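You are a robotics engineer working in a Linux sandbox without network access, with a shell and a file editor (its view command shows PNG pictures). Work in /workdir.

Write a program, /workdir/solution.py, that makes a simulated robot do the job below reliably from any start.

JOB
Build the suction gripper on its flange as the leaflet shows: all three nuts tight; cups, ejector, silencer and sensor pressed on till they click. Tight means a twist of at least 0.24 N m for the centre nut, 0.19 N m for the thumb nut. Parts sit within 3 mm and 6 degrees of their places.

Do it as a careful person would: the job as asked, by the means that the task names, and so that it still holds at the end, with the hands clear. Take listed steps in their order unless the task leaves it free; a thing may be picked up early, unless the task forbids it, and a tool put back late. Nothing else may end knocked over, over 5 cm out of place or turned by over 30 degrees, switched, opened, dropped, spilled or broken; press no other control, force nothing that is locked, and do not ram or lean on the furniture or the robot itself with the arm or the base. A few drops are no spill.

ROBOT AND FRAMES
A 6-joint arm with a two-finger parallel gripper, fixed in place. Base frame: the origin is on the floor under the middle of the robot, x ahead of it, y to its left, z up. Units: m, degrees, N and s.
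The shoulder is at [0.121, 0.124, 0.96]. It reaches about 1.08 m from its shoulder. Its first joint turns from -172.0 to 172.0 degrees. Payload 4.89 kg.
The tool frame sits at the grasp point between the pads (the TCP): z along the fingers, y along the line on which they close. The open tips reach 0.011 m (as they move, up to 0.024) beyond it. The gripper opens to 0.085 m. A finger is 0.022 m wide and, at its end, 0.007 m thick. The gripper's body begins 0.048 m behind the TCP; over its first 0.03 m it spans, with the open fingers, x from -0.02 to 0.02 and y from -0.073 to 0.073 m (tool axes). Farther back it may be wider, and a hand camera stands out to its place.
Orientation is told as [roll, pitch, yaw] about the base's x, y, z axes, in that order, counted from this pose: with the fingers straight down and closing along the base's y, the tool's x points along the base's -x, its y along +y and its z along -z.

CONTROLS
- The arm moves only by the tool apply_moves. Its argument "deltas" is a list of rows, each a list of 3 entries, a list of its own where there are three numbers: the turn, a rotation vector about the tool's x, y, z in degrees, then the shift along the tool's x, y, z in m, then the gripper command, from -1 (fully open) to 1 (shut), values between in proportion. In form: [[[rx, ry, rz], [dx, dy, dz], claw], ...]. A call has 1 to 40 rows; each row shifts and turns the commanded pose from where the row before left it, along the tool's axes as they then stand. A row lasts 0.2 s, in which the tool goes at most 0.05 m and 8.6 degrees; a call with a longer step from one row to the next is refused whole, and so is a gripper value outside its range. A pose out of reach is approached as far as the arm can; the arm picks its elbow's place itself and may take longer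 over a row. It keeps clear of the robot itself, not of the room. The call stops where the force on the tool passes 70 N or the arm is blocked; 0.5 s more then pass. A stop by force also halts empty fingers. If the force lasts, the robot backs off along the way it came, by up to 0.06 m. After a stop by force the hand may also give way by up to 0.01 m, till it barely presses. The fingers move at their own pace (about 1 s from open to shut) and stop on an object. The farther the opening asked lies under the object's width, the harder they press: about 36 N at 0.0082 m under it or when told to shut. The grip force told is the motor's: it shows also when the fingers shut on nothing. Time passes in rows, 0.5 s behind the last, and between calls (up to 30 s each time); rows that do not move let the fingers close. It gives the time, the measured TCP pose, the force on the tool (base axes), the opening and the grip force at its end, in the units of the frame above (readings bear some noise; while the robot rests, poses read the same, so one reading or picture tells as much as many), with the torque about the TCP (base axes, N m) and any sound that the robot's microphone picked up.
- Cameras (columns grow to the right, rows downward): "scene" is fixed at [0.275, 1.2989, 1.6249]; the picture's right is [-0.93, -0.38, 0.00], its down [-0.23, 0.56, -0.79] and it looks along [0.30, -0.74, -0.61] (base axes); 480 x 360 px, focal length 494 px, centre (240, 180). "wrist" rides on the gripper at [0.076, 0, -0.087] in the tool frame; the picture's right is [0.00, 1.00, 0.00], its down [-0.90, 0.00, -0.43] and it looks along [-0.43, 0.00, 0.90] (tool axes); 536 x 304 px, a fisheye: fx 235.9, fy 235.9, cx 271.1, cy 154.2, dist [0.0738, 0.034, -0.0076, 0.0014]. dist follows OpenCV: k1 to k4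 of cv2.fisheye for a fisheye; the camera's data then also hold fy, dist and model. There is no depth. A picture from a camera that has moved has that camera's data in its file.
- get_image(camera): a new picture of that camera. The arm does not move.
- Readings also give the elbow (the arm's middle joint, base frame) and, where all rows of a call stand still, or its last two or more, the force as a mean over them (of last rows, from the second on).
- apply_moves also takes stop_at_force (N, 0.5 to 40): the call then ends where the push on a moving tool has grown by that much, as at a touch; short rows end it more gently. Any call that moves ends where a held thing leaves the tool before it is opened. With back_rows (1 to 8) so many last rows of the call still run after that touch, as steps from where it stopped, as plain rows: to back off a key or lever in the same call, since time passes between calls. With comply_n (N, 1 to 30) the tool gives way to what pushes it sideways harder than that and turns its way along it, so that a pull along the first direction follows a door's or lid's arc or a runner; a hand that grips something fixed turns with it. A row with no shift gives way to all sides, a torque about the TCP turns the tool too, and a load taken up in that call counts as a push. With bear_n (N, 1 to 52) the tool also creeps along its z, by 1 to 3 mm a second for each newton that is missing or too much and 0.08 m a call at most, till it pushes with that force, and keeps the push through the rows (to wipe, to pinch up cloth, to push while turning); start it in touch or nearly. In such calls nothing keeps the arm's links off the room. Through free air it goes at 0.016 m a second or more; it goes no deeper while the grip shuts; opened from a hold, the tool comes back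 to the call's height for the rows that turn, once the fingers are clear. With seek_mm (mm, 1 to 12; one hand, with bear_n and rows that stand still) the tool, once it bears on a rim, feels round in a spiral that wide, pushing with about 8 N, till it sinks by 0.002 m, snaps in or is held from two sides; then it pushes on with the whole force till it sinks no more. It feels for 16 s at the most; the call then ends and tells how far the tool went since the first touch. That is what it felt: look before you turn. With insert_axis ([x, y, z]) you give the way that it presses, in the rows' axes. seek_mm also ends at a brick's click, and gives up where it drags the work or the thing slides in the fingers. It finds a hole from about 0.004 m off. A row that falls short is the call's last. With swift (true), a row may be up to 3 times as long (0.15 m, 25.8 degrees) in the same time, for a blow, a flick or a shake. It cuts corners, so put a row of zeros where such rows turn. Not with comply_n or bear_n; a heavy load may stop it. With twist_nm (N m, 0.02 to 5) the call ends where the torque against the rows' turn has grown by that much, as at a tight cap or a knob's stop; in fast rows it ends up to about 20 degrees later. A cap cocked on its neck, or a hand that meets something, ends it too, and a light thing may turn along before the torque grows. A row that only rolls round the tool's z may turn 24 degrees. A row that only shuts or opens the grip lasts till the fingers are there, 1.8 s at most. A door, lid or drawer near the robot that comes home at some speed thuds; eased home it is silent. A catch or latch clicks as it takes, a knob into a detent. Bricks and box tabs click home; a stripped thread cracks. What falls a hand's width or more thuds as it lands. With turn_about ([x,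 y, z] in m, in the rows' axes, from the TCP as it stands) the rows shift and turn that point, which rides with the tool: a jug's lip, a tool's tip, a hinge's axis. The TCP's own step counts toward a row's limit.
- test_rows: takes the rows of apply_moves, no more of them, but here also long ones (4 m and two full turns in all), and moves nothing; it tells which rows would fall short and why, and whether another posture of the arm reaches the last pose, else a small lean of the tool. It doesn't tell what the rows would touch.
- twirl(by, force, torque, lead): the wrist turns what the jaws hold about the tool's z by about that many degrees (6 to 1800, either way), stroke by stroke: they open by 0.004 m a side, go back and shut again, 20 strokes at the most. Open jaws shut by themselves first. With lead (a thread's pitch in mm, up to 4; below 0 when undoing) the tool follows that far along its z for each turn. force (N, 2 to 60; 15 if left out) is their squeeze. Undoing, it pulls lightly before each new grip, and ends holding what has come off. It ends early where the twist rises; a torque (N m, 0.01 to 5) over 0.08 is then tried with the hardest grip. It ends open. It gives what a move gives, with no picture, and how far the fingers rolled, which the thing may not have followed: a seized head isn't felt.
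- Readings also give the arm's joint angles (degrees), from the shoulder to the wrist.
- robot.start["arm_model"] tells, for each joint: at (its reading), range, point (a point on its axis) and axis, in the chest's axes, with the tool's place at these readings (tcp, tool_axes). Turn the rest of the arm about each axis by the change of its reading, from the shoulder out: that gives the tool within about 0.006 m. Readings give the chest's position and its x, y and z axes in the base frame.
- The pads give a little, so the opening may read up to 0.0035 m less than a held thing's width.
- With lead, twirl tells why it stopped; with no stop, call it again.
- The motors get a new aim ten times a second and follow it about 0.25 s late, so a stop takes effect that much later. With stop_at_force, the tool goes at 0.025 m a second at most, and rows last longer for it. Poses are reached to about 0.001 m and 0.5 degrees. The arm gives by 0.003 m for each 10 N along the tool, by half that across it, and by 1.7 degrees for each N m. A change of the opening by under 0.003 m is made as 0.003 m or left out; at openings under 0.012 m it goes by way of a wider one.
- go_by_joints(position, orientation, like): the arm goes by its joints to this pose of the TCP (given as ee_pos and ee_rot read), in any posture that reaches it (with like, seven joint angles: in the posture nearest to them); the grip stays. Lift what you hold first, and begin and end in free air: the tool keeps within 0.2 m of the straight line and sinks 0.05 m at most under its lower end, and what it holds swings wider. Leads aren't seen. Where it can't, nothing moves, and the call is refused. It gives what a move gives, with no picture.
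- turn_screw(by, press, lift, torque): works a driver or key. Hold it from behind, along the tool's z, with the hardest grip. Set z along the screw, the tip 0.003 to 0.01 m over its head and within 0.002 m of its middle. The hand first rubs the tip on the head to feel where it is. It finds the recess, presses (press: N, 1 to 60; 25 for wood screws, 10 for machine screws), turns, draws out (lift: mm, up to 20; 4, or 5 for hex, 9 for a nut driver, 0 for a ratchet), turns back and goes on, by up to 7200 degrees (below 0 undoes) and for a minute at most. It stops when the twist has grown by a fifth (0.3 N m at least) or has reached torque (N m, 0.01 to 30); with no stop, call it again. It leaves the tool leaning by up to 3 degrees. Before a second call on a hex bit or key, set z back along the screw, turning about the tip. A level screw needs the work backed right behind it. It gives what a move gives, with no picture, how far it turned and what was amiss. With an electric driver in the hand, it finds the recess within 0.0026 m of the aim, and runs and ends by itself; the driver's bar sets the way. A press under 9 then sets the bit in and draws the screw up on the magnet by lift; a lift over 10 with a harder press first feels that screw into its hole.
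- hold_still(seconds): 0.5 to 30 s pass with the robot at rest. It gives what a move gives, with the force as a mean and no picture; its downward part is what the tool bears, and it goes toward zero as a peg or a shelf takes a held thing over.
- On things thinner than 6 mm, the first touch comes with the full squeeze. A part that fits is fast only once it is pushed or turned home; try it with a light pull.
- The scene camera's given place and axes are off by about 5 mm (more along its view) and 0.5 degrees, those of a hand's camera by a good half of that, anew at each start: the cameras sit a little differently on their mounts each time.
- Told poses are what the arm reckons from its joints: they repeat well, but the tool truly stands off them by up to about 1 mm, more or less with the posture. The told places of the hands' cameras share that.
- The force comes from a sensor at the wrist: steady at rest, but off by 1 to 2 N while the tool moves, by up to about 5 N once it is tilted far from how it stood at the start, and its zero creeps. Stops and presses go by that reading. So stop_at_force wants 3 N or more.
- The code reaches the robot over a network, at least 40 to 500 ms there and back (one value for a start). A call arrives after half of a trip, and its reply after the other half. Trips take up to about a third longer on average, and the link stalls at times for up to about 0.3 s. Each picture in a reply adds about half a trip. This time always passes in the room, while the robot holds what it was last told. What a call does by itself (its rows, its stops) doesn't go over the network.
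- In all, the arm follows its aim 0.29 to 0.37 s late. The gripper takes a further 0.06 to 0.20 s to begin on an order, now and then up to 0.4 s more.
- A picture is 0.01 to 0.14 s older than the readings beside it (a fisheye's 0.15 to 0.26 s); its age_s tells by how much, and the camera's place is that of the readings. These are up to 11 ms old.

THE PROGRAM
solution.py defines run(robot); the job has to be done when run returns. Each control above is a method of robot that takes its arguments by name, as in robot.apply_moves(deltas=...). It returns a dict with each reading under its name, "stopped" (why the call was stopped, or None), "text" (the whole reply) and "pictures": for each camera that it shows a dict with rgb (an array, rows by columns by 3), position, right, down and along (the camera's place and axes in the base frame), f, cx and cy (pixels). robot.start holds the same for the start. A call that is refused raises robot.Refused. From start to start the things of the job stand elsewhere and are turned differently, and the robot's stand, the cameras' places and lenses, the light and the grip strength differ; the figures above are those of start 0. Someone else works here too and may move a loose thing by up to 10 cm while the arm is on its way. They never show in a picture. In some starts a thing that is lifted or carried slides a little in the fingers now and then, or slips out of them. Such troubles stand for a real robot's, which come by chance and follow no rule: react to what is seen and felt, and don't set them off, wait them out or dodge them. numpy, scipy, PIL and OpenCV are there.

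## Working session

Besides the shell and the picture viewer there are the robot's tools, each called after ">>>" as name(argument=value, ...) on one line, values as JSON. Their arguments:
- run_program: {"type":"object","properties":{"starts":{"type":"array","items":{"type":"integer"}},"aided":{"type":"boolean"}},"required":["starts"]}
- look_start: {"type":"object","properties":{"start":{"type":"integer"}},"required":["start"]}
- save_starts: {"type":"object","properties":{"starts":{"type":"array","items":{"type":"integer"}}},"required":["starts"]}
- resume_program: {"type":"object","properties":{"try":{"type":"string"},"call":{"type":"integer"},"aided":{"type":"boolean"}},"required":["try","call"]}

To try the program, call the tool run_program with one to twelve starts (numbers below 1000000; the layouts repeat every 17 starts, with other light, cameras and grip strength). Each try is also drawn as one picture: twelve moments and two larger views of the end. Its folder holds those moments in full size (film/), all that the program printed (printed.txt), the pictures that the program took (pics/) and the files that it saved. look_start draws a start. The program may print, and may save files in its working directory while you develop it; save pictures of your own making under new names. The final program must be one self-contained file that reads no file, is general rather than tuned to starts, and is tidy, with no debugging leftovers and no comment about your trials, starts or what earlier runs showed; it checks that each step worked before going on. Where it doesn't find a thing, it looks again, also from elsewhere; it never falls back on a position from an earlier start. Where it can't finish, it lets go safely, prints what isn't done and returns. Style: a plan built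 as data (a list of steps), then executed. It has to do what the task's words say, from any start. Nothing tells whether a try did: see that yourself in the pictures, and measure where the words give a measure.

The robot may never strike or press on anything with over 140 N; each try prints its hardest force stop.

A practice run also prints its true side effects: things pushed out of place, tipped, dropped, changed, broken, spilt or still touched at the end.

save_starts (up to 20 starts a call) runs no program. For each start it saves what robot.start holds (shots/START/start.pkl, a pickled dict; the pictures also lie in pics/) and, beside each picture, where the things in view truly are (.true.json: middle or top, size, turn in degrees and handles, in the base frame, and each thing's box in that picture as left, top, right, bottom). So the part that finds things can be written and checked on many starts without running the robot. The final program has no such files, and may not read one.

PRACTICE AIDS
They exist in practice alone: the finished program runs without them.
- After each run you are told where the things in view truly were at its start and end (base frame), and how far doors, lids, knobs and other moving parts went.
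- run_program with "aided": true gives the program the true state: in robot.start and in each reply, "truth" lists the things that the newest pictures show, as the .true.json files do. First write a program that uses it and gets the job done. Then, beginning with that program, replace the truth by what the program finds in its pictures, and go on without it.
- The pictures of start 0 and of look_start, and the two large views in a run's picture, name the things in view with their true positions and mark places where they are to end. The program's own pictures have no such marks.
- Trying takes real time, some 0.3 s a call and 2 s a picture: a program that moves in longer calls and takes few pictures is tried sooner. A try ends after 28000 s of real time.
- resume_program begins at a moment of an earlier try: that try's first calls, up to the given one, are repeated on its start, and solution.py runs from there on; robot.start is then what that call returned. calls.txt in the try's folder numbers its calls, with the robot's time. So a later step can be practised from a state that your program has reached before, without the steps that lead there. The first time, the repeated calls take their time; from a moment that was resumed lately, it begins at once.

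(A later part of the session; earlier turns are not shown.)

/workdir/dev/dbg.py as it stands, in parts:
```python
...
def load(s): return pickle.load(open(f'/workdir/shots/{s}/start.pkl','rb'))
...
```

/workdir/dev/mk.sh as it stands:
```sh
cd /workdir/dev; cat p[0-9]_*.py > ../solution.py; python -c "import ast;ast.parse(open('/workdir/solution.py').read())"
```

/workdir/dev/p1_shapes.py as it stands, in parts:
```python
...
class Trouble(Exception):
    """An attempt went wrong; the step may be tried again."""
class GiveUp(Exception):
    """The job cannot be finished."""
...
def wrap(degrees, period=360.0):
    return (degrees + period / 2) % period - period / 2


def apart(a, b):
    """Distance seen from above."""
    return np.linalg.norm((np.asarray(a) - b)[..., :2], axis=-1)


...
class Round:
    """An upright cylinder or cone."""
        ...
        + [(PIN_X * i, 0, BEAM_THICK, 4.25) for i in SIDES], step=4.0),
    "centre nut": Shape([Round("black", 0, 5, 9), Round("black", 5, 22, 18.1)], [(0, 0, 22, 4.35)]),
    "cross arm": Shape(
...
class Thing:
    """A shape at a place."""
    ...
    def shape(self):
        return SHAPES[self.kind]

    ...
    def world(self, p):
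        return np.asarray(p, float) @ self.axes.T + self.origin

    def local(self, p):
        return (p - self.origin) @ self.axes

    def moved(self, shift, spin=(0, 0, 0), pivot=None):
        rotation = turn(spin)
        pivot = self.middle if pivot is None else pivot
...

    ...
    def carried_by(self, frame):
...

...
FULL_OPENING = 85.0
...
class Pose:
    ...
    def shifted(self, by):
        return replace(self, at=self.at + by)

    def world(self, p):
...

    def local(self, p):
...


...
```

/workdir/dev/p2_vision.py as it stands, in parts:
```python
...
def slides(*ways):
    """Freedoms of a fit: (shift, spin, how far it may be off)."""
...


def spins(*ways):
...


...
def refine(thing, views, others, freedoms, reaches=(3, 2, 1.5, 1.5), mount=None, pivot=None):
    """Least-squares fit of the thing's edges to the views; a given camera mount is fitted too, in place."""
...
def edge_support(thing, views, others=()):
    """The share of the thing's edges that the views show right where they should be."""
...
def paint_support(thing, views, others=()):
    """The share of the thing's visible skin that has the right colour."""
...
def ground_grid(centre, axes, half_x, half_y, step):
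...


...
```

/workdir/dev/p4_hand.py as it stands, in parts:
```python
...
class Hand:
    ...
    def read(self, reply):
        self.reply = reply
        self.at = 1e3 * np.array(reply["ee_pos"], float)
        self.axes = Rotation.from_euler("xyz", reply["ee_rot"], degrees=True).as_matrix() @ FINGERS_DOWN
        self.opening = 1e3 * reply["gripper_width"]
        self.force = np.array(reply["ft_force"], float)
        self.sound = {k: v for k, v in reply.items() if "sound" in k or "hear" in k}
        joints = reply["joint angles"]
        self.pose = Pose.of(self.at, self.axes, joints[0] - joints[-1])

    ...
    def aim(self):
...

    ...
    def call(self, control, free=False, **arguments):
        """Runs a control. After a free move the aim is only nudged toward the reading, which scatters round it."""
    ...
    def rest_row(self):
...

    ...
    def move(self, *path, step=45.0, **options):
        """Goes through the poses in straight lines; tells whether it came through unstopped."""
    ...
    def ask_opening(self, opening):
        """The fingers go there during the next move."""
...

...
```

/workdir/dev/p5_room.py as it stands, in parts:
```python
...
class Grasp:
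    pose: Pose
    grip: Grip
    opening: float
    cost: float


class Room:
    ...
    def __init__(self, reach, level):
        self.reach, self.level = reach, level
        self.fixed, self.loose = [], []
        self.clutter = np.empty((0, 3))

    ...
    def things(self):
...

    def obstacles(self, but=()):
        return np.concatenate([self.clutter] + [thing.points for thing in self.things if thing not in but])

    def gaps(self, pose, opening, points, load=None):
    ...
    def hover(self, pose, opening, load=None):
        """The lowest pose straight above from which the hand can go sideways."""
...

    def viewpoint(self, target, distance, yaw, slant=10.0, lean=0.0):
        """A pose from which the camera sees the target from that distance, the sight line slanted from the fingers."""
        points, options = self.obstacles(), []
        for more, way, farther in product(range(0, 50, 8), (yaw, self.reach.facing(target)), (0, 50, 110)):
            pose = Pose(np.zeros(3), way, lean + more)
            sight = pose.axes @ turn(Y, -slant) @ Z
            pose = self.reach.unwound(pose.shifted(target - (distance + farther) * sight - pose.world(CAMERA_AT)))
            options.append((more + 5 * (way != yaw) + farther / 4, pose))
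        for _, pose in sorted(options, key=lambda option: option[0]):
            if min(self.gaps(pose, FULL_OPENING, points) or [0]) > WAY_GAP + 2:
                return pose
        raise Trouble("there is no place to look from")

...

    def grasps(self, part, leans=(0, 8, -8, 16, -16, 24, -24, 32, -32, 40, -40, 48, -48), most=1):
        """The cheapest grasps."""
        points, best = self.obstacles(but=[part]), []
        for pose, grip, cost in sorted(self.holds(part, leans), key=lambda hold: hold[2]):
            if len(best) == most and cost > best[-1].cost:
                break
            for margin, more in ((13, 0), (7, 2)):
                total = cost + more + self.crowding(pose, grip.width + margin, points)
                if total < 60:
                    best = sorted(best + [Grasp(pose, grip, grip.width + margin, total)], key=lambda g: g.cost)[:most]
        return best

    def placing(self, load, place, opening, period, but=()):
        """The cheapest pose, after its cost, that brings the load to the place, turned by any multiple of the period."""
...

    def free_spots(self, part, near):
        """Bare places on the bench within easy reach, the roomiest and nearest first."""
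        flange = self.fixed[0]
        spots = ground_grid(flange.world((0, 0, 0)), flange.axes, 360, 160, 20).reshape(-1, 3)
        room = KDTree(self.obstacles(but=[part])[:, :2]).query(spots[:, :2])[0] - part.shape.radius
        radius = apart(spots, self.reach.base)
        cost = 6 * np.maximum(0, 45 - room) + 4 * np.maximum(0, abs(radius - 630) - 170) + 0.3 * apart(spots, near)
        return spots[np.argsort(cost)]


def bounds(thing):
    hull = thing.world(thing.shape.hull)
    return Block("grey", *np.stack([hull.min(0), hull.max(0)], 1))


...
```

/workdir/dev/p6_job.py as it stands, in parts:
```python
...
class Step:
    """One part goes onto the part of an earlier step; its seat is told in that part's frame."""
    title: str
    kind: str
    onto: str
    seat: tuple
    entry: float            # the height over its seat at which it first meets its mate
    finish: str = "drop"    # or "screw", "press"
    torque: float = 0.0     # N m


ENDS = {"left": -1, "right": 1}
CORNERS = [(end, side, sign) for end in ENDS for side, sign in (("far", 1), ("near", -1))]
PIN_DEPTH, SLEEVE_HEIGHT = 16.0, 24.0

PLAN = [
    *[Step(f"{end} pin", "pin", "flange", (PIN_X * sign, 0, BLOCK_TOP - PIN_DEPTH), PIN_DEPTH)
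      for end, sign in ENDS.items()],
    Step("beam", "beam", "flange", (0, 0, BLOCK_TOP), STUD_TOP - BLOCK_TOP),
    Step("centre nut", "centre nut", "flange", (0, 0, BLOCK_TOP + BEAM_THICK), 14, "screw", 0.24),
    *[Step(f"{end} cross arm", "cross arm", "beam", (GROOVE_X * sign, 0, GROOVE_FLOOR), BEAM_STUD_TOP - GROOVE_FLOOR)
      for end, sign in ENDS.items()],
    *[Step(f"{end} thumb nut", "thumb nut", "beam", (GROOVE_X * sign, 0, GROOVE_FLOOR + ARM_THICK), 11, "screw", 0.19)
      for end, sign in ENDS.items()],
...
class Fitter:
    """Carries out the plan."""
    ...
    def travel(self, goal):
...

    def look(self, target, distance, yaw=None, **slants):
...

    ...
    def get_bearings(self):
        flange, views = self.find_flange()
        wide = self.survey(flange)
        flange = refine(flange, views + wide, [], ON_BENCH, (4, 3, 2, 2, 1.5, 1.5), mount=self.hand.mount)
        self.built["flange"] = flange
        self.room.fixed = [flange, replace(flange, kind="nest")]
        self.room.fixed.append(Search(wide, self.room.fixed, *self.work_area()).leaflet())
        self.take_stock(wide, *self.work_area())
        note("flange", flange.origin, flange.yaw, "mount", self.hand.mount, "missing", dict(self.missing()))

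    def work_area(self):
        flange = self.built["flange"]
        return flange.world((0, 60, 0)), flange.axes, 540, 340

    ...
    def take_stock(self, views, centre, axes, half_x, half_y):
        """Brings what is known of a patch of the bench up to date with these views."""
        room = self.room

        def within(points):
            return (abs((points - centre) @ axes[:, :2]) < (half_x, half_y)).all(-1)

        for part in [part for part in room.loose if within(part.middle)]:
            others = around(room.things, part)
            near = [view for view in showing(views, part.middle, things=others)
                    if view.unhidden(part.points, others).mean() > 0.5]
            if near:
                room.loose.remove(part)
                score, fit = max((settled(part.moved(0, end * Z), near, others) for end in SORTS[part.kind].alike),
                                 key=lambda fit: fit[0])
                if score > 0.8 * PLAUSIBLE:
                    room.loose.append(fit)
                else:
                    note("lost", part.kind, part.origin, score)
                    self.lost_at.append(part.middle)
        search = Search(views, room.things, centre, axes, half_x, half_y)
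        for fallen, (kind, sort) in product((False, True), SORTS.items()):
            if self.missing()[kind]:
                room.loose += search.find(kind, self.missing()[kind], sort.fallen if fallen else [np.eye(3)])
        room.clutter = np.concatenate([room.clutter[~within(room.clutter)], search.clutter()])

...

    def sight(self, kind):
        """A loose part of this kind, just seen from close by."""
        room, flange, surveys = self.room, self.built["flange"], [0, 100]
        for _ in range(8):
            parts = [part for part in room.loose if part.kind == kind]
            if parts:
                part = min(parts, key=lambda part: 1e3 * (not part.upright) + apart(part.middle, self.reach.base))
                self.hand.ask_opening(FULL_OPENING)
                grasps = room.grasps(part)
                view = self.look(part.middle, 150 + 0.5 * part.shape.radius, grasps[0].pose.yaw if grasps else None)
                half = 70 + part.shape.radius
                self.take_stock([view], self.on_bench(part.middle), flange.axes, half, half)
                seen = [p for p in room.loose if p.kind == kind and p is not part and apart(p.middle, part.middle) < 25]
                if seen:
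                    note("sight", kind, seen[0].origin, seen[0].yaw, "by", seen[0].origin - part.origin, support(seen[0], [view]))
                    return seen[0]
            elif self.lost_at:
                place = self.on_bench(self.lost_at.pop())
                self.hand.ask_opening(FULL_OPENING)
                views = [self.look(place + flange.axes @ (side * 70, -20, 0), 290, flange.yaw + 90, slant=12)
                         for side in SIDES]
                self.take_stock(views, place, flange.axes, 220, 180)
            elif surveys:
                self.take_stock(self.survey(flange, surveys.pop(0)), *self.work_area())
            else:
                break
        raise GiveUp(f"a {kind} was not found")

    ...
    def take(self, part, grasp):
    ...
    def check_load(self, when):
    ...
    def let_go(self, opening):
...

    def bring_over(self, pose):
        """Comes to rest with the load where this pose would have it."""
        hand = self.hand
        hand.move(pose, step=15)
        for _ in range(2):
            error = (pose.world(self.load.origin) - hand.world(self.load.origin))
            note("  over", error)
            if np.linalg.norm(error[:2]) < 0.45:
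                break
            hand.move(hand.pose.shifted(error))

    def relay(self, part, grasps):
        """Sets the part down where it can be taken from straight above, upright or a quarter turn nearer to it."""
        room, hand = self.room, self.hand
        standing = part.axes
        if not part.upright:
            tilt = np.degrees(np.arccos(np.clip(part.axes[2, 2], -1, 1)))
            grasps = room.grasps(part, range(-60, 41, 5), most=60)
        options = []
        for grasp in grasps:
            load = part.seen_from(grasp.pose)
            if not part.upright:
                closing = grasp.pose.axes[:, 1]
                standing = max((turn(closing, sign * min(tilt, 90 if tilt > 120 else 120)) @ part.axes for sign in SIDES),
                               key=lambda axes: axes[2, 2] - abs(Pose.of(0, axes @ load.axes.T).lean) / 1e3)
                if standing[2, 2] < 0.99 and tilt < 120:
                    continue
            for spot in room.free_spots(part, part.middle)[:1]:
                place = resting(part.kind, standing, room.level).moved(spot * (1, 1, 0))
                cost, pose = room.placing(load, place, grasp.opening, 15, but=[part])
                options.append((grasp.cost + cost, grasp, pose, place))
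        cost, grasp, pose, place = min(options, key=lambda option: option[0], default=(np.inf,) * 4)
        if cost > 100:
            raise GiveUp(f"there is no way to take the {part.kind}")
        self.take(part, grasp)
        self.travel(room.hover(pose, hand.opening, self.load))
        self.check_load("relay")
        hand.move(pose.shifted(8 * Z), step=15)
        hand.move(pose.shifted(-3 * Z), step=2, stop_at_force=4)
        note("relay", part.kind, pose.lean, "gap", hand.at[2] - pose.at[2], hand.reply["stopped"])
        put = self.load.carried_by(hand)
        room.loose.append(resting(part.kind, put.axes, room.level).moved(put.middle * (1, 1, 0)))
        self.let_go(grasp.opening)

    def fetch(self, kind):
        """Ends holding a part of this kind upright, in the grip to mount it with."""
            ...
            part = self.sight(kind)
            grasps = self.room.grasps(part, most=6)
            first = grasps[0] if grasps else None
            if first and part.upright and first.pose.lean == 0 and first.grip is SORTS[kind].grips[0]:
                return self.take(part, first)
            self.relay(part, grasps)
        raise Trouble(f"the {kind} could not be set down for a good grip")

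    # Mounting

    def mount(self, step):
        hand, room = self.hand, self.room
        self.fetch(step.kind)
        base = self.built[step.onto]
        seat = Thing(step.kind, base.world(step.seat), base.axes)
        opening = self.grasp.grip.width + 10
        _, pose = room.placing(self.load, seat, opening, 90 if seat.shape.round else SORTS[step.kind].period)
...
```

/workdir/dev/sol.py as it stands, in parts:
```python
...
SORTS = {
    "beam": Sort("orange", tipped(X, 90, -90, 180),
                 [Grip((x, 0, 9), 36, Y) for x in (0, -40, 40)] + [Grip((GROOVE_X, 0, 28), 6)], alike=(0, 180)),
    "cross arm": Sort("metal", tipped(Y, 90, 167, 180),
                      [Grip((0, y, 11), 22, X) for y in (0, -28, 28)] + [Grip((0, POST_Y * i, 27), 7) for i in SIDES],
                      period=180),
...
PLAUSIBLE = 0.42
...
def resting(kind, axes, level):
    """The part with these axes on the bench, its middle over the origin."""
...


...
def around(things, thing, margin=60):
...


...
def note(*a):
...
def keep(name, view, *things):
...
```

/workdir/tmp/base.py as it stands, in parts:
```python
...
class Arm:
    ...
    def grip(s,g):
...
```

```bash
cd /workdir/dev; python - <<'E'
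s=open('p1_shapes.py').read()
s=s.replace('Round("black", 0, 5, 9), Round("black", 5, 22, 18.1)','Round("black", 0, 7, 9), Round("black", 7, 22, 18.1)')
open('p1_shapes.py','w').write(s)

s=open('p5_room.py').read()
s=s.replace('''        self.fixed, self.loose = [], []
''','''        self.fixed, self.loose, self.to_come = [], [], []
''')
s=s.replace('''    def obstacles(self, but=()):
        return np.concatenate([self.clutter] + [thing.points for thing in self.things if thing not in but])
''','''    def obstacles(self, but=(), also=()):
        """Points on all things. The hand comes from above, so what overhangs the bench counts all the way down."""
        points = [self.clutter] + [thing.points for thing in [*self.things, *also] if thing not in but]
        for underside in self.overhangs(also):
            points += [underside - drop * Z for drop in np.arange(9, underside[0, 2] - self.level, 9)]
        return np.concatenate(points)

    def overhangs(self, also=()):
        return [thing.points[thing.shape.points[:, 2] < 0.1] for thing in [*self.fixed, *also]
                if thing.kind in ("beam", "cross arm")]

    def covered(self, part, also=()):
        return any(cdist(part.points[::5, :2], underside[:, :2]).min() < 5 for underside in self.overhangs(also))
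''')
s=s.replace('''most=1):
        """The cheapest grasps."""
        points, best = self.obstacles(but=[part]), []
''','''most=1, also=()):
        """The cheapest grasps; further things may be thought to be there."""
        points, best = self.obstacles([part], also), []
        if self.covered(part, also):
            return []
''')
a=s.index('    def free_spots'); b=s.index('def bounds')
s=s[:a]+'''    def free_spot(self, part, near):
        """A bare place on the bench within easy reach, roomy and near, where nothing is going to be built."""
        flange = self.fixed[0]
        spots = ground_grid(flange.origin, flange.axes, 380, 170, 10).reshape(-1, 3)
        taken = np.concatenate([self.obstacles([part])] + [thing.points for thing in self.to_come])
        room = KDTree(taken[:, :2]).query(spots[:, :2])[0] - part.shape.radius
        cost = (np.maximum(0, 55 - room) ** 2 / 5 + 0.3 * apart(spots, near)
                + 4 * np.maximum(0, abs(apart(spots, self.reach.base) - 600) - 200))
        return spots[cost.argmin()]


'''+s[b:]
s=s.replace('''    cost: float

''','''    cost: float

''')
s=s.replace("slant=10.0, lean=0.0","slant=23.0, lean=0.0")
open('p5_room.py','w').write(s)

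s=open('p6_job.py').read()
s=s.replace("PIN_DEPTH, SLEEVE_HEIGHT = 16.0, 24.0","PIN_DEPTH, SLEEVE_HEIGHT = 14.0, 24.0")
s=s.replace("score > 0.8 * PLAUSIBLE","score > 0.55 * PLAUSIBLE")
s=s.replace('''    def sight(self, kind):
        """A loose part of this kind, just seen from close by."""
        room, flange, surveys = self.room, self.built["flange"], [0, 100]
        for _ in range(8):
            parts = [part for part in room.loose if part.kind == kind]
            if parts:
                part = min(parts, key=lambda part: 1e3 * (not part.upright) + apart(part.middle, self.reach.base))
''','''    def sight(self, kind, near=None):
        """A loose part of this kind, just seen from close by: the one nearest to a point, or else the handiest."""
        room, flange, surveys = self.room, self.built["flange"], [0, 100]
        for _ in range(8):
            parts = [part for part in room.loose if part.kind == kind]
            if parts:
                part = min(parts, key=lambda part: apart(part.middle, near) if near is not None
                           else 1e3 * (not part.upright) + apart(part.middle, flange.origin))
''')
s=s.replace("view = self.look(part.middle, 150 + 0.5 * part.shape.radius,","view = self.look(part.middle, 165 + 0.4 * part.shape.radius,")
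s=s.replace('''                    return seen[0]
''','''                    keep("sight", view, seen[0], [])
                    return seen[0]
''')
s=s.replace('''        self.take_stock(wide, *self.work_area())
''','''        self.take_stock(wide, *self.work_area())
        seats = dict(self.built)
        for step in PLAN:
            seats[step.title] = step.seat_on(seats)
        self.room.to_come = [seats[step.title] for step in PLAN]
''')
s=s.replace('''    torque: float = 0.0     # N m
''','''    torque: float = 0.0     # N m
    pitch: float = 0.0

    def seat_on(self, built):
        return Thing(self.kind, built[self.onto].world(self.seat), built[self.onto].axes)
''').replace('"screw", 0.24)','"screw", 0.24, 1.25)').replace('"screw", 0.19)','"screw", 0.19, 1.0)')
a=s.index('    def bring_over'); b=s.index('    def relay')
s=s[:a]+s[b:]
s=s.replace('''            for spot in room.free_spots(part, part.middle)[:1]:
                place = resting(part.kind, standing, room.level).moved(spot * (1, 1, 0))
                cost, pose = room.placing(load, place, grasp.opening, 15, but=[part])
                options.append((grasp.cost + cost, grasp, pose, place))
        cost, grasp, pose, place = min(options, key=lambda option: option[0], default=(np.inf,) * 4)
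''','''            place = resting(part.kind, standing, room.level).moved(spot * (1, 1, 0))
            cost, pose = room.placing(load, place, grasp.opening, 15, but=[part])
            options.append((grasp.cost + cost, grasp, pose))
        cost, grasp, pose = min(options, key=lambda option: option[0], default=(np.inf,) * 3)
''').replace("        standing = part.axes\n","        standing, spot = part.axes, room.free_spot(part, part.middle)\n")
s=s.replace('''        self.take(part, grasp)
        self.travel(room.hover(pose, hand.opening, self.load))
''','''        self.take(part, grasp)
        self.set_down(pose)

    def set_down(self, pose):
        room, hand = self.room, self.hand
        self.travel(room.hover(pose, hand.opening, self.load))
''').replace('''        note("relay", part.kind,''','''        note("relay", self.load.kind,''').replace('''resting(part.kind, put.axes, room.level).moved(put.middle * (1, 1, 0)))
        self.let_go(grasp.opening)''','''resting(put.kind, put.axes, room.level).moved(put.middle * (1, 1, 0)))
        self.let_go(self.grasp.opening)''').replace('hand.at[2] - pose.at[2], hand.reply["stopped"])','hand.at[2] - pose.at[2], bool(hand.reply["stopped"]))')
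a=s.index('    # Mounting')
s=s[:a]+'''    def make_room(self):
        """Moves out the parts that would be hard to take once the beam and the cross arms are over them."""
        room = self.room
        for _ in range(len(PLAN)):
            for part in room.loose:
                last = max(i for i, step in enumerate(PLAN) if step.kind == part.kind)
                by_then = [seat for step, seat in zip(PLAN[:last], room.to_come) if step.title not in self.built]
                if any(seat.kind in ("beam", "cross arm") for seat in around(by_then, part, 40)):
                    now, then = (min((g.cost for g in room.grasps(part, also=also)), default=np.inf) for also in ((), by_then))
                    if then > max(now + 1, 7) and now < np.inf:
                        break
            else:
                return
            note("make room", part.kind, now, then)
            seen = self.sight(part.kind, part.middle)
            if apart(seen.middle, part.middle) < 25:
                self.relay(seen, room.grasps(seen, most=6))

    def recover(self):
        """After trouble: up, and whatever is still held goes back on the bench."""
        hand, room = self.hand, self.room
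        hand.call("apply_moves", deltas=[hand.rest_row()] * 4)
        if self.load is not None and hand.opening < 0.5 * self.grasp.grip.width:
            self.lost_at.append(self.load.carried_by(hand).middle)
            self.load = None
        if self.load is None:
            hand.move(hand.pose.shifted(30 * Z), step=15)
            return
        hand.move(room.hover(hand.pose, hand.opening, self.load), step=10)
        held = self.load.carried_by(hand)
        place = resting(held.kind, held.axes, room.level).moved(room.free_spot(held, held.middle) * (1, 1, 0))
        self.set_down(room.placing(self.load, place, self.grasp.opening, 15)[1])

    # Mounting

    def mount(self, step):
        hand, room = self.hand, self.room
        if step.kind in ("beam", "cross arm"):
            self.make_room()
        self.fetch(step.kind)
        seat = step.seat_on(self.built)
        opening = self.grasp.grip.width + 10
        _, pose = room.placing(self.load, seat, opening, 90 if seat.shape.round else SORTS[step.kind].period)
        above = pose.shifted((step.entry + 8) * Z)
        self.travel(room.hover(above.shifted(-15 * Z), hand.opening, self.load))
        hand.move(above, step=15)
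        self.check_load("over")

        def gap():
            return hand.world(self.load.origin)[2] - seat.origin[2]

        def report(what):
            note("  " + what, "gap", gap(), "xy", (hand.world(self.load.origin) - seat.origin)[:2], "F", hand.force, "w", hand.opening, hand.extra, hand.reply["time_s"])

        def lower():
            hand.move(hand.aim.shifted(-(gap() + 2) * Z), step=2.5, stop_at_force=6)
            report("down")

        home = {"drop": 1.5, "screw": step.entry - 3, "press": step.entry - 4}[step.finish]
        lower()
        for _ in range(3):
            if gap() < home:
                break
            before = gap()
            hand.call("apply_moves", deltas=[hand.rest_row()] * 3, bear_n=12, seek_mm=5)
            report("seek")
            if gap() > before - 1 and not seat.shape.round:
                hand.call("apply_moves", bear_n=8, deltas=[[[0, 0, way], [0, 0, 0], hand.claw] for way in [0.7] * 3 + [-0.7] * 6 + [0.7] * 3])
                report("wiggle")
        if gap() > step.entry - 2.5:
            raise Trouble(f"the {step.kind} does not go on")
        if step.finish == "press":
            hand.call("apply_moves", deltas=[hand.rest_row()] * 8, bear_n=30)
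            report("press")
        if step.finish == "screw":
            for _ in range(3):
                hand.call("twirl", by=1800, force=15, torque=1.5 * step.torque, lead=step.pitch)
                report("twirl")
                if hand.reply["stopped"]:
                    break
        room.fixed.append(seat)
        self.built[step.title] = seat
        self.let_go(opening)
        hand.ask_opening(FULL_OPENING)
        if step.finish == "screw":
            base = self.built["beam" if step.kind == "centre nut" else step.title.replace("thumb nut", "cross arm")]
            self.measure(base)
        self.measure(seat)

    def measure(self, seat):
        view = self.look(seat.middle, 140 + 0.6 * seat.shape.radius, seat.yaw + 90 if seat.kind == "beam" else seat.yaw if seat.kind == "cross arm" else None)
        others = around(self.room.things, seat)
        fit = refine(seat, [view], others, slides((X, 2), (Y, 2)) + spins((Z, 2)), (5, 3, 2, 1.5))
        note("  done", seat.kind, (fit.origin - seat.origin) @ seat.axes, wrap(fit.yaw - seat.yaw), "sup", edge_support(fit, [view], others), paint_support(fit, [view], others), "t", self.hand.reply["time_s"])
        keep("done", view, seat, others)
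        if not seat.shape.round and edge_support(fit, [view], others) > 0.5:
            seat.origin, seat.axes = fit.origin, fit.axes


ROUGH_BENCH_HEIGHT = 740.0


def run(robot):
    fitter = Fitter(robot)
    try:
        fitter.get_bearings()
        for step in PLAN:
            for _ in range(4):
                try:
                    fitter.mount(step)
                    break
                except Trouble as trouble:
                    note("TROUBLE", step.title, trouble)
                    print(step.title, trouble)
                    fitter.recover()
            else:
                raise GiveUp(step.title)
    except GiveUp as reason:
        print("not done:", reason)
'''
open('p6_job.py','w').write(s)
s=open('p4_hand.py').read()
s=s.replace('''        self.sound = {k: v for k, v in reply.items() if "sound" in k or "hear" in k}
''','''        self.extra = {k: v for k, v in reply.items() if v and k not in "text time_s ee_pos ee_rot ft_force ft_torque mean force gripper_width gripper_force joint angles elbow chest position chest axes pictures arm_model" and "changed by as much" not in str(v)}
''')
open('p4_hand.py','w').write(s)
E
sh mk.sh; cat > t9.py <<'E'
from t8 import *
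for s in (1,7,8,10,15):
    R=room(s); R.to_come=[]; f=R.fixed[0]; seats={'flange':f}; t0=time.time()
    for st in PLAN: seats[st.title]=st.seat_on(seats)
    R.to_come=[seats[st.title] for st in PLAN]; out=[]
    for part in R.loose:
        last=max(i for i,st in enumerate(PLAN) if st.kind==part.kind); by=R.to_come[:last]
        if any(x.kind in('beam','cross arm') for x in around(by,part,40)):
            now,then=(min((g.cost for g in R.grasps(part,also=a)),default=np.inf) for a in ((),by))
            if then>max(now+1,7): out.append((part.kind,f.local(part.origin)[:2].round().tolist(),round(float(now)),float(np.round(then)),f.local(R.free_spot(part,part.middle))[:2].round().tolist()))
    print(s,out,round(time.time()-t0,1))
E
python t9.py
```

```text
1 [('cup', [116.0, -24.0], 0, inf, [200.0, 10.0]), ('sleeve', [-102.0, -73.0], 0, 15.0, [-260.0, -50.0]), ('sleeve', [-85.0, 44.0], 3, inf, [-260.0, -20.0])] 4.5
7 [('cup', [97.0, 114.0], 0, 13.0, [220.0, 30.0]), ('silencer', [143.0, 107.0], 0, 13.0, [190.0, 40.0]), ('sleeve', [-135.0, 3.0], 0, inf, [-180.0, 80.0])] 6.7
8 [('cross arm', [-155.0, 54.0], 0, 16.0, [320.0, 0.0]), ('cup', [110.0, -67.0], 0, inf, [170.0, -100.0]), ('sleeve', [-86.0, -25.0], 0, inf, [-150.0, -120.0])] 3.0
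10 [('cross arm', [-117.0, 97.0], 0, inf, [220.0, -100.0]), ('ejector', [-89.0, -10.0], 2, inf, [-260.0, -60.0]), ('cup', [80.0, 111.0], 0, 13.0, [200.0, 30.0]), ('sensor', [133.0, -12.0], 0, inf, [210.0, -10.0]), ('sleeve', [-120.0, -58.0], 0, inf, [-220.0, -80.0])] 3.8
15 [('ejector', [153.0, 19.0], 1, 19.0, [210.0, 20.0]), ('thumb nut', [-86.0, -77.0], 1, 28.0, [-40.0, -140.0]), ('sleeve', [-85.0, -3.0], 0, inf, [-40.0, -140.0])] 7.0
```

>>> run_program(starts=[17,21,22,24,25,27,29,32])

```text
start 17: the program ran to its end; ended at 1274 s after 548 calls; force stops 0; side effects: none; picture: runs/009_start17/film.png
truly, at the start (base frame, m): dowel pin middle [0.7, 0.181, 0.754], turned 147.0 degrees; gripper beam middle [0.83, 0.388, 0.757], turned -71.0 degrees; cross arm middle [0.794, 0.658, 0.762], turned -95.0 degrees; spacer sleeve middle [0.636, 0.681, 0.752], turned -73.0 degrees; spacer sleeve middle [0.705, 0.558, 0.752], turned 95.0 degrees; cross arm middle [0.609, 0.462, 0.762], turned 13.0 degrees; spacer sleeve middle [0.52, 0.364, 0.752], turned -28.0 degrees; spacer sleeve middle [0.945, 0.51, 0.752], turned -142.0 degrees; centre nut middle [0.531, 0.548, 0.751], turned -157.0 degrees; thumb nut middle [0.686, 0.459, 0.748], turned -33.0 degrees; suction cup middle [0.674, -0.073, 0.753], turned 176.0 degrees; suction cup middle [0.638, 0.0, 0.753], turned 65.0 degrees; thumb nut middle [0.805, 0.553, 0.748], turned -9.0 degrees; suction cup middle [0.592, 0.357, 0.753], turned -13.0 degrees; suction cup middle [0.558, 0.303, 0.753], turned -173.0 degrees; vacuum ejector middle [0.644, 0.062, 0.757], turned 135.0 degrees
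truly, at the end (base frame, m): dowel pin middle [0.684, 0.263, 0.784], turned -148.0 degrees; gripper beam middle [0.684, 0.285, 0.801], turned -90.0 degrees; cross arm middle [0.684, 0.18, 0.817], turned -90.0 degrees; spacer sleeve middle [0.634, 0.18, 0.819], turned -112.0 degrees; spacer sleeve middle [0.633, 0.39, 0.819], turned 68.0 degrees; cross arm middle [0.683, 0.39, 0.817], turned -90.0 degrees; spacer sleeve middle [0.732, 0.389, 0.819], turned -55.0 degrees; spacer sleeve middle [0.734, 0.181, 0.819], turned 171.0 degrees; centre nut middle [0.684, 0.284, 0.811], turned 139.0 degrees; thumb nut middle [0.683, 0.39, 0.815], turned -142.0 degrees; suction cup middle [0.634, 0.18, 0.844], turned -165.0 degrees; suction cup middle [0.633, 0.389, 0.844], turned 78.0 degrees; thumb nut middle [0.685, 0.18, 0.815], turned -96.0 degrees; suction cup middle [0.734, 0.181, 0.844], turned -50.0 degrees; suction cup middle [0.733, 0.39, 0.844], turned 169.0 degrees; vacuum ejector middle [0.684, 0.225, 0.817], turned -89.0 degrees

start 21: the program ran to its end; ended at 1290 s after 505 calls; force stops 0; side effects: none; picture: runs/009_start21/film.png
truly, at the start (base frame, m): dowel pin middle [0.575, 0.506, 0.754], turned -118.0 degrees; gripper beam middle [0.759, 0.414, 0.757], turned -72.0 degrees; cross arm middle [0.758, 0.77, 0.762], turned -132.0 degrees; spacer sleeve middle [0.445, 0.479, 0.752], turned -1.0 degrees; spacer sleeve middle [0.47, 0.366, 0.752], turned -146.0 degrees; cross arm middle [0.715, 0.619, 0.762], turned 134.0 degrees; spacer sleeve middle [0.519, 0.593, 0.752], turned -89.0 degrees; spacer sleeve middle [0.563, 0.643, 0.752], turned 44.0 degrees; centre nut middle [0.553, 0.703, 0.751], turned -148.0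 degrees; thumb nut middle [0.466, 0.689, 0.748], turned -105.0 degrees; suction cup middle [0.562, 0.089, 0.753], turned -159.0 degrees; suction cup middle [0.646, 0.186, 0.753], turned -82.0 degrees; thumb nut middle [0.627, 0.473, 0.748], turned -131.0 degrees; suction cup middle [0.662, 0.286, 0.753], turned -117.0 degrees; suction cup middle [0.479, 0.006, 0.753], turned -88.0 degrees; vacuum ejector middle [0.488, 0.294, 0.757], turned -37.0 degrees
truly, at the end (base frame, m): dowel pin middle [0.584, 0.363, 0.784], turned 57.0 degrees; gripper beam middle [0.584, 0.384, 0.801], turned -90.0 degrees; cross arm middle [0.583, 0.279, 0.817], turned -90.0 degrees; spacer sleeve middle [0.534, 0.489, 0.819], turned -24.0 degrees; spacer sleeve middle [0.634, 0.49, 0.819], turned -173.0 degrees; cross arm middle [0.585, 0.489, 0.817], turned 90.0 degrees; spacer sleeve middle [0.632, 0.279, 0.819], turned -131.0 degrees; spacer sleeve middle [0.533, 0.279, 0.819], turned 1.0 degrees; centre nut middle [0.584, 0.385, 0.811], turned 139.0 degrees; thumb nut middle [0.583, 0.279, 0.815], turned 172.0 degrees; suction cup middle [0.633, 0.279, 0.844], turned -153.0 degrees; suction cup middle [0.535, 0.49, 0.844], turned -86.0 degrees; thumb nut middle [0.585, 0.489, 0.815], turned 82.0 degrees; suction cup middle [0.635, 0.489, 0.844], turned -97.0 degrees; suction cup middle [0.533, 0.279, 0.844], turned -71.0 degrees; vacuum ejector middle [0.584, 0.324, 0.817], turned 90.0 degrees

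start 22: the program ran to its end; ended at 1275 s after 495 calls; force stops 0; side effects: none; picture: runs/009_start22/film.png
truly, at the start (base frame, m): dowel pin middle [0.196, -0.675, 0.754], turned -53.0 degrees; dowel pin middle [0.304, -0.485, 0.754], turned -7.0 degrees; gripper beam middle [0.57, -0.63, 0.757], turned -134.0 degrees; cross arm middle [0.603, -0.184, 0.762], turned -25.0 degrees; spacer sleeve middle [0.416, -0.431, 0.752], turned -65.0 degrees; spacer sleeve middle [0.697, -0.151, 0.752], turned -116.0 degrees; cross arm middle [0.675, -0.453, 0.762], turned 49.0 degrees; spacer sleeve middle [0.571, -0.371, 0.752], turned 171.0 degrees; spacer sleeve middle [0.864, -0.304, 0.752], turned -17.0 degrees; centre nut middle [0.64, -0.263, 0.751], turned 142.0 degrees; thumb nut middle [0.403, -0.378, 0.748], turned 76.0 degrees; suction cup middle [0.38, -0.6, 0.753], turned -52.0 degrees; suction cup middle [0.44, -0.789, 0.753], turned -177.0 degrees; thumb nut middle [0.739, -0.432, 0.748], turned -10.0 degrees; suction cup middle [0.26, -0.783, 0.753], turned -129.0 degrees; suction cup middle [0.258, -0.573, 0.753], turned -42.0 degrees
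truly, at the end (base frame, m): dowel pin middle [0.458, -0.509, 0.784], turned -98.0 degrees; gripper beam middle [0.474, -0.493, 0.801], turned -135.0 degrees; cross arm middle [0.399, -0.566, 0.817], turned 45.0 degrees; spacer sleeve middle [0.583, -0.456, 0.819], turned -76.0 degrees; spacer sleeve middle [0.435, -0.601, 0.819], turned -137.0 degrees; cross arm middle [0.548, -0.42, 0.817], turned 45.0 degrees; spacer sleeve middle [0.514, -0.385, 0.819], turned 84.0 degrees; spacer sleeve middle [0.365, -0.531, 0.819], turned -33.0 degrees; centre nut middle [0.474, -0.493, 0.811], turned 119.0 degrees; thumb nut middle [0.549, -0.419, 0.815], turned 65.0 degrees; suction cup middle [0.513, -0.384, 0.844], turned -29.0 degrees; suction cup middle [0.434, -0.602, 0.844], turned -148.0 degrees; thumb nut middle [0.399, -0.567, 0.815], turned -44.0 degrees; suction cup middle [0.364, -0.531, 0.844], turned -90.0 degrees; suction cup middle [0.584, -0.456, 0.844], turned -5.0 degrees; vacuum ejector middle [0.431, -0.535, 0.817], turned -137.0 degrees

start 24: the program ran to its end; ended at 1382 s after 588 calls; force stops 0; side effects: none; picture: runs/009_start24/film.png
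truly, at the start (base frame, m): dowel pin middle [0.567, -0.505, 0.754], turned -150.0 degrees; dowel pin middle [0.6, -0.347, 0.754], turned -25.0 degrees; gripper beam middle [0.827, -0.174, 0.757], turned -90.0 degrees; cross arm middle [0.679, 0.141, 0.762], turned -3.0 degrees; spacer sleeve middle [0.767, -0.197, 0.752], turned 162.0 degrees; spacer sleeve middle [0.638, -0.029, 0.752], turned -157.0 degrees; cross arm middle [0.513, 0.04, 0.762], turned -172.0 degrees; spacer sleeve middle [0.783, -0.068, 0.752], turned 74.0 degrees; spacer sleeve middle [0.872, 0.155, 0.752], turned 127.0 degrees; centre nut middle [0.578, 0.164, 0.751], turned 97.0 degrees; thumb nut middle [0.576, 0.021, 0.748], turned 147.0 degrees; suction cup middle [0.503, -0.221, 0.753], turned -28.0 degrees; suction cup middle [0.517, -0.308, 0.753], turned -173.0 degrees; thumb nut middle [0.464, -0.149, 0.748], turned 175.0 degrees; suction cup middle [0.749, -0.262, 0.753], turned -37.0 degrees; suction cup middle [0.577, -0.441, 0.753], turned -159.0 degrees
truly, at the end (base frame, m): dowel pin middle [0.634, -0.187, 0.784], turned 176.0 degrees; gripper beam middle [0.635, -0.166, 0.801], turned -90.0 degrees; cross arm middle [0.634, -0.271, 0.817], turned -91.0 degrees; spacer sleeve middle [0.685, -0.062, 0.819], turned 158.0 degrees; spacer sleeve middle [0.683, -0.271, 0.819], turned 167.0 degrees; cross arm middle [0.636, -0.061, 0.817], turned -90.0 degrees; spacer sleeve middle [0.586, -0.061, 0.819], turned 107.0 degrees; spacer sleeve middle [0.584, -0.27, 0.819], turned 156.0 degrees; centre nut middle [0.634, -0.165, 0.811], turned 69.0 degrees; thumb nut middle [0.634, -0.271, 0.815], turned 148.0 degrees; suction cup middle [0.686, -0.061, 0.844], turned 14.0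 degrees; suction cup middle [0.586, -0.061, 0.844], turned -51.0 degrees; thumb nut middle [0.635, -0.061, 0.815], turned 173.0 degrees; suction cup middle [0.684, -0.271, 0.844], turned 5.0 degrees; suction cup middle [0.584, -0.27, 0.844], turned -107.0 degrees; vacuum ejector middle [0.634, -0.226, 0.817], turned 88.0 degrees

start 25: the program ran to its end; ended at 107 s after 80 calls; force stops 0; side effects: none; picture: runs/009_start25/film.png
truly, at the start (base frame, m): dowel pin middle [0.429, 0.108, 0.754], turned 164.0 degrees; dowel pin middle [0.684, 0.246, 0.754], turned -31.0 degrees; gripper beam middle [0.729, 0.222, 0.757], turned -90.0 degrees; cross arm middle [0.622, 0.511, 0.762], turned 91.0 degrees; spacer sleeve middle [0.488, 0.31, 0.752], turned 10.0 degrees; spacer sleeve middle [0.56, 0.321, 0.752], turned -54.0 degrees; cross arm middle [0.639, 0.39, 0.762], turned 76.0 degrees; spacer sleeve middle [0.649, 0.462, 0.752], turned -95.0 degrees; spacer sleeve middle [0.82, 0.502, 0.752], turned -113.0 degrees; centre nut middle [0.66, 0.092, 0.751], turned 34.0 degrees; thumb nut middle [0.514, 0.471, 0.748], turned 154.0 degrees; suction cup middle [0.582, 0.074, 0.753], turned -90.0 degrees; suction cup middle [0.518, 0.125, 0.753], turned 115.0 degrees; thumb nut middle [0.539, 0.569, 0.748], turned -162.0 degrees; suction cup middle [0.784, 0.0, 0.753], turned 94.0 degrees; suction cup middle [0.485, 0.253, 0.753], turned 148.0 degrees
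truly, at the end (base frame, m): dowel pin middle [0.429, 0.108, 0.754], turned 164.0 degrees; dowel pin middle [0.684, 0.246, 0.754], turned -31.0 degrees; gripper beam middle [0.729, 0.222, 0.757], turned -90.0 degrees; cross arm middle [0.622, 0.511, 0.762], turned 91.0 degrees; spacer sleeve middle [0.488, 0.31, 0.752], turned 10.0 degrees; spacer sleeve middle [0.56, 0.321, 0.752], turned -54.0 degrees; cross arm middle [0.639, 0.39, 0.762], turned 76.0 degrees; spacer sleeve middle [0.649, 0.462, 0.752], turned -95.0 degrees; spacer sleeve middle [0.82, 0.502, 0.752], turned -113.0 degrees; centre nut middle [0.66, 0.092, 0.751], turned 34.0 degrees; thumb nut middle [0.514, 0.471, 0.748], turned 154.0 degrees; suction cup middle [0.582, 0.074, 0.753], turned -90.0 degrees; suction cup middle [0.518, 0.125, 0.753], turned 115.0 degrees; thumb nut middle [0.539, 0.569, 0.748], turned -162.0 degrees; suction cup middle [0.784, 0.0, 0.753], turned 94.0 degrees; suction cup middle [0.485, 0.253, 0.753], turned 148.0 degrees
not done: a pin was not found

start 27: the program ran to its end; ended at 1257 s after 542 calls; force stops 0; side effects: none; picture: runs/009_start27/film.png
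truly, at the start (base frame, m): dowel pin middle [0.897, 0.084, 0.754], turned -179.0 degrees; dowel pin middle [0.589, 0.221, 0.754], turned 170.0 degrees; gripper beam middle [0.813, 0.291, 0.757], turned 85.0 degrees; cross arm middle [0.732, 0.452, 0.762], turned 96.0 degrees; spacer sleeve middle [0.576, 0.456, 0.752], turned 135.0 degrees; spacer sleeve middle [0.716, 0.543, 0.752], turned 17.0 degrees; cross arm middle [0.479, 0.586, 0.762], turned 170.0 degrees; spacer sleeve middle [0.696, 0.724, 0.752], turned 13.0 degrees; spacer sleeve middle [0.654, 0.551, 0.752], turned 21.0 degrees; centre nut middle [0.507, 0.464, 0.751], turned -86.0 degrees; thumb nut middle [0.619, 0.503, 0.748], turned -61.0 degrees; suction cup middle [0.675, 0.04, 0.753], turned 6.0 degrees; suction cup middle [0.477, 0.353, 0.753], turned 160.0 degrees; thumb nut middle [0.533, 0.375, 0.748], turned 26.0 degrees; suction cup middle [0.746, 0.255, 0.753], turned -144.0 degrees; suction cup middle [0.56, 0.002, 0.753], turned -118.0 degrees
truly, at the end (base frame, m): dowel pin middle [0.634, 0.313, 0.784], turned -85.0 degrees; gripper beam middle [0.634, 0.335, 0.801], turned -90.0 degrees; cross arm middle [0.635, 0.44, 0.817], turned 89.0 degrees; spacer sleeve middle [0.682, 0.231, 0.819], turned 112.0 degrees; spacer sleeve middle [0.585, 0.44, 0.819], turned -16.0 degrees; cross arm middle [0.632, 0.231, 0.817], turned 90.0 degrees; spacer sleeve middle [0.582, 0.231, 0.819], turned -23.0 degrees; spacer sleeve middle [0.685, 0.44, 0.819], turned -13.0 degrees; centre nut middle [0.634, 0.334, 0.811], turned -143.0 degrees; thumb nut middle [0.633, 0.23, 0.815], turned 173.0 degrees; suction cup middle [0.682, 0.23, 0.844], turned 14.0 degrees; suction cup middle [0.685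, 0.44, 0.844], turned 134.0 degrees; thumb nut middle [0.635, 0.44, 0.815], turned -11.0 degrees; suction cup middle [0.585, 0.441, 0.844], turned -159.0 degrees; suction cup middle [0.582, 0.231, 0.844], turned -102.0 degrees; vacuum ejector middle [0.633, 0.275, 0.817], turned 90.0 degrees

start 29: the program ran to its end; ended at 1374 s after 528 calls; force stops 0; side effects: none; picture: runs/009_start29/film.png
truly, at the start (base frame, m): dowel pin middle [0.849, 0.06, 0.754], turned -129.0 degrees; gripper beam middle [0.803, 0.254, 0.757], turned -91.0 degrees; cross arm middle [0.65, 0.476, 0.762], turned 180.0 degrees; spacer sleeve middle [0.64, 0.177, 0.752], turned -97.0 degrees; spacer sleeve middle [0.798, 0.437, 0.752], turned -32.0 degrees; cross arm middle [0.608, 0.619, 0.762], turned 51.0 degrees; spacer sleeve middle [0.753, 0.537, 0.752], turned 76.0 degrees; spacer sleeve middle [0.895, 0.538, 0.752], turned -128.0 degrees; centre nut middle [0.492, 0.566, 0.751], turned 31.0 degrees; thumb nut middle [0.71, 0.389, 0.748], turned 90.0 degrees; suction cup middle [0.509, 0.376, 0.753], turned 66.0 degrees; suction cup middle [0.696, 0.105, 0.753], turned 34.0 degrees; thumb nut middle [0.526, 0.445, 0.748], turned 29.0 degrees; suction cup middle [0.856, 0.149, 0.753], turned -168.0 degrees; suction cup middle [0.615, 0.096, 0.753], turned -147.0 degrees; vacuum ejector middle [0.564, 0.199, 0.757], turned -180.0 degrees
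truly, at the end (base frame, m): dowel pin middle [0.635, 0.263, 0.784], turned -35.0 degrees; gripper beam middle [0.635, 0.286, 0.801], turned -91.0 degrees; cross arm middle [0.636, 0.391, 0.817], turned 89.0 degrees; spacer sleeve middle [0.586, 0.392, 0.819], turned -106.0 degrees; spacer sleeve middle [0.686, 0.39, 0.819], turned -40.0 degrees; cross arm middle [0.632, 0.18, 0.817], turned 89.0 degrees; spacer sleeve middle [0.682, 0.179, 0.819], turned 46.0 degrees; spacer sleeve middle [0.582, 0.181, 0.819], turned 170.0 degrees; centre nut middle [0.635, 0.285, 0.811], turned -42.0 degrees; thumb nut middle [0.633, 0.181, 0.815], turned 37.0 degrees; suction cup middle [0.686, 0.39, 0.844], turned 54.0 degrees; suction cup middle [0.586, 0.392, 0.844], turned 79.0 degrees; thumb nut middle [0.636, 0.391, 0.815], turned -108.0 degrees; suction cup middle [0.582, 0.181, 0.844], turned -170.0 degrees; suction cup middle [0.682, 0.179, 0.844], turned -173.0 degrees; vacuum ejector middle [0.634, 0.226, 0.817], turned -90.0 degrees

start 32: the program ran to its end; ended at 1210 s after 514 calls; force stops 0; side effects: none; picture: runs/009_start32/film.png
truly, at the start (base frame, m): dowel pin middle [0.559, 0.036, 0.754], turned -115.0 degrees; dowel pin middle [0.548, -0.095, 0.754], turned 37.0 degrees; gripper beam middle [0.73, 0.278, 0.757], turned 93.0 degrees; cross arm middle [0.637, 0.578, 0.762], turned 156.0 degrees; spacer sleeve middle [0.524, 0.529, 0.752], turned -114.0 degrees; spacer sleeve middle [0.555, 0.482, 0.752], turned -21.0 degrees; cross arm middle [0.848, 0.609, 0.762], turned 122.0 degrees; spacer sleeve middle [0.603, 0.67, 0.752], turned 125.0 degrees; spacer sleeve middle [0.632, 0.37, 0.752], turned -127.0 degrees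; centre nut middle [0.486, 0.409, 0.751], turned 120.0 degrees; thumb nut middle [0.685, 0.472, 0.748], turned 71.0 degrees; suction cup middle [0.477, 0.227, 0.753], turned -50.0 degrees; suction cup middle [0.902, -0.008, 0.753], turned -94.0 degrees; thumb nut middle [0.557, 0.372, 0.748], turned -66.0 degrees; suction cup middle [0.468, 0.077, 0.753], turned 88.0 degrees; suction cup middle [0.54, 0.106, 0.753], turned -33.0 degrees
truly, at the end (base frame, m): gripper beam middle [0.636, 0.284, 0.801], turned -90.0 degrees; cross arm middle [0.635, 0.388, 0.817], turned 90.0 degrees; spacer sleeve middle [0.586, 0.389, 0.819], turned -152.0 degrees; spacer sleeve middle [0.685, 0.389, 0.819], turned -55.0 degrees; cross arm middle [0.636, 0.18, 0.817], turned 90.0 degrees; spacer sleeve middle [0.586, 0.18, 0.819], turned 82.0 degrees; spacer sleeve middle [0.685, 0.18, 0.819], turned 177.0 degrees; centre nut middle [0.636, 0.284, 0.811], turned 72.0 degrees; thumb nut middle [0.636, 0.179, 0.815], turned -5.0 degrees; suction cup middle [0.685, 0.389, 0.844], turned -61.0 degrees; suction cup middle [0.586, 0.179, 0.844], turned -84.0 degrees; thumb nut middle [0.636, 0.389, 0.815], turned -52.0 degrees; suction cup middle [0.686, 0.18, 0.844], turned 97.0 degrees; suction cup middle [0.585, 0.388, 0.844], turned -74.0 degrees; vacuum ejector middle [0.636, 0.224, 0.817], turned 90.0 degrees; silencer middle [0.821, -0.033, 0.748], turned 164.0 degrees
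not done: there is no way to take the silencer
```

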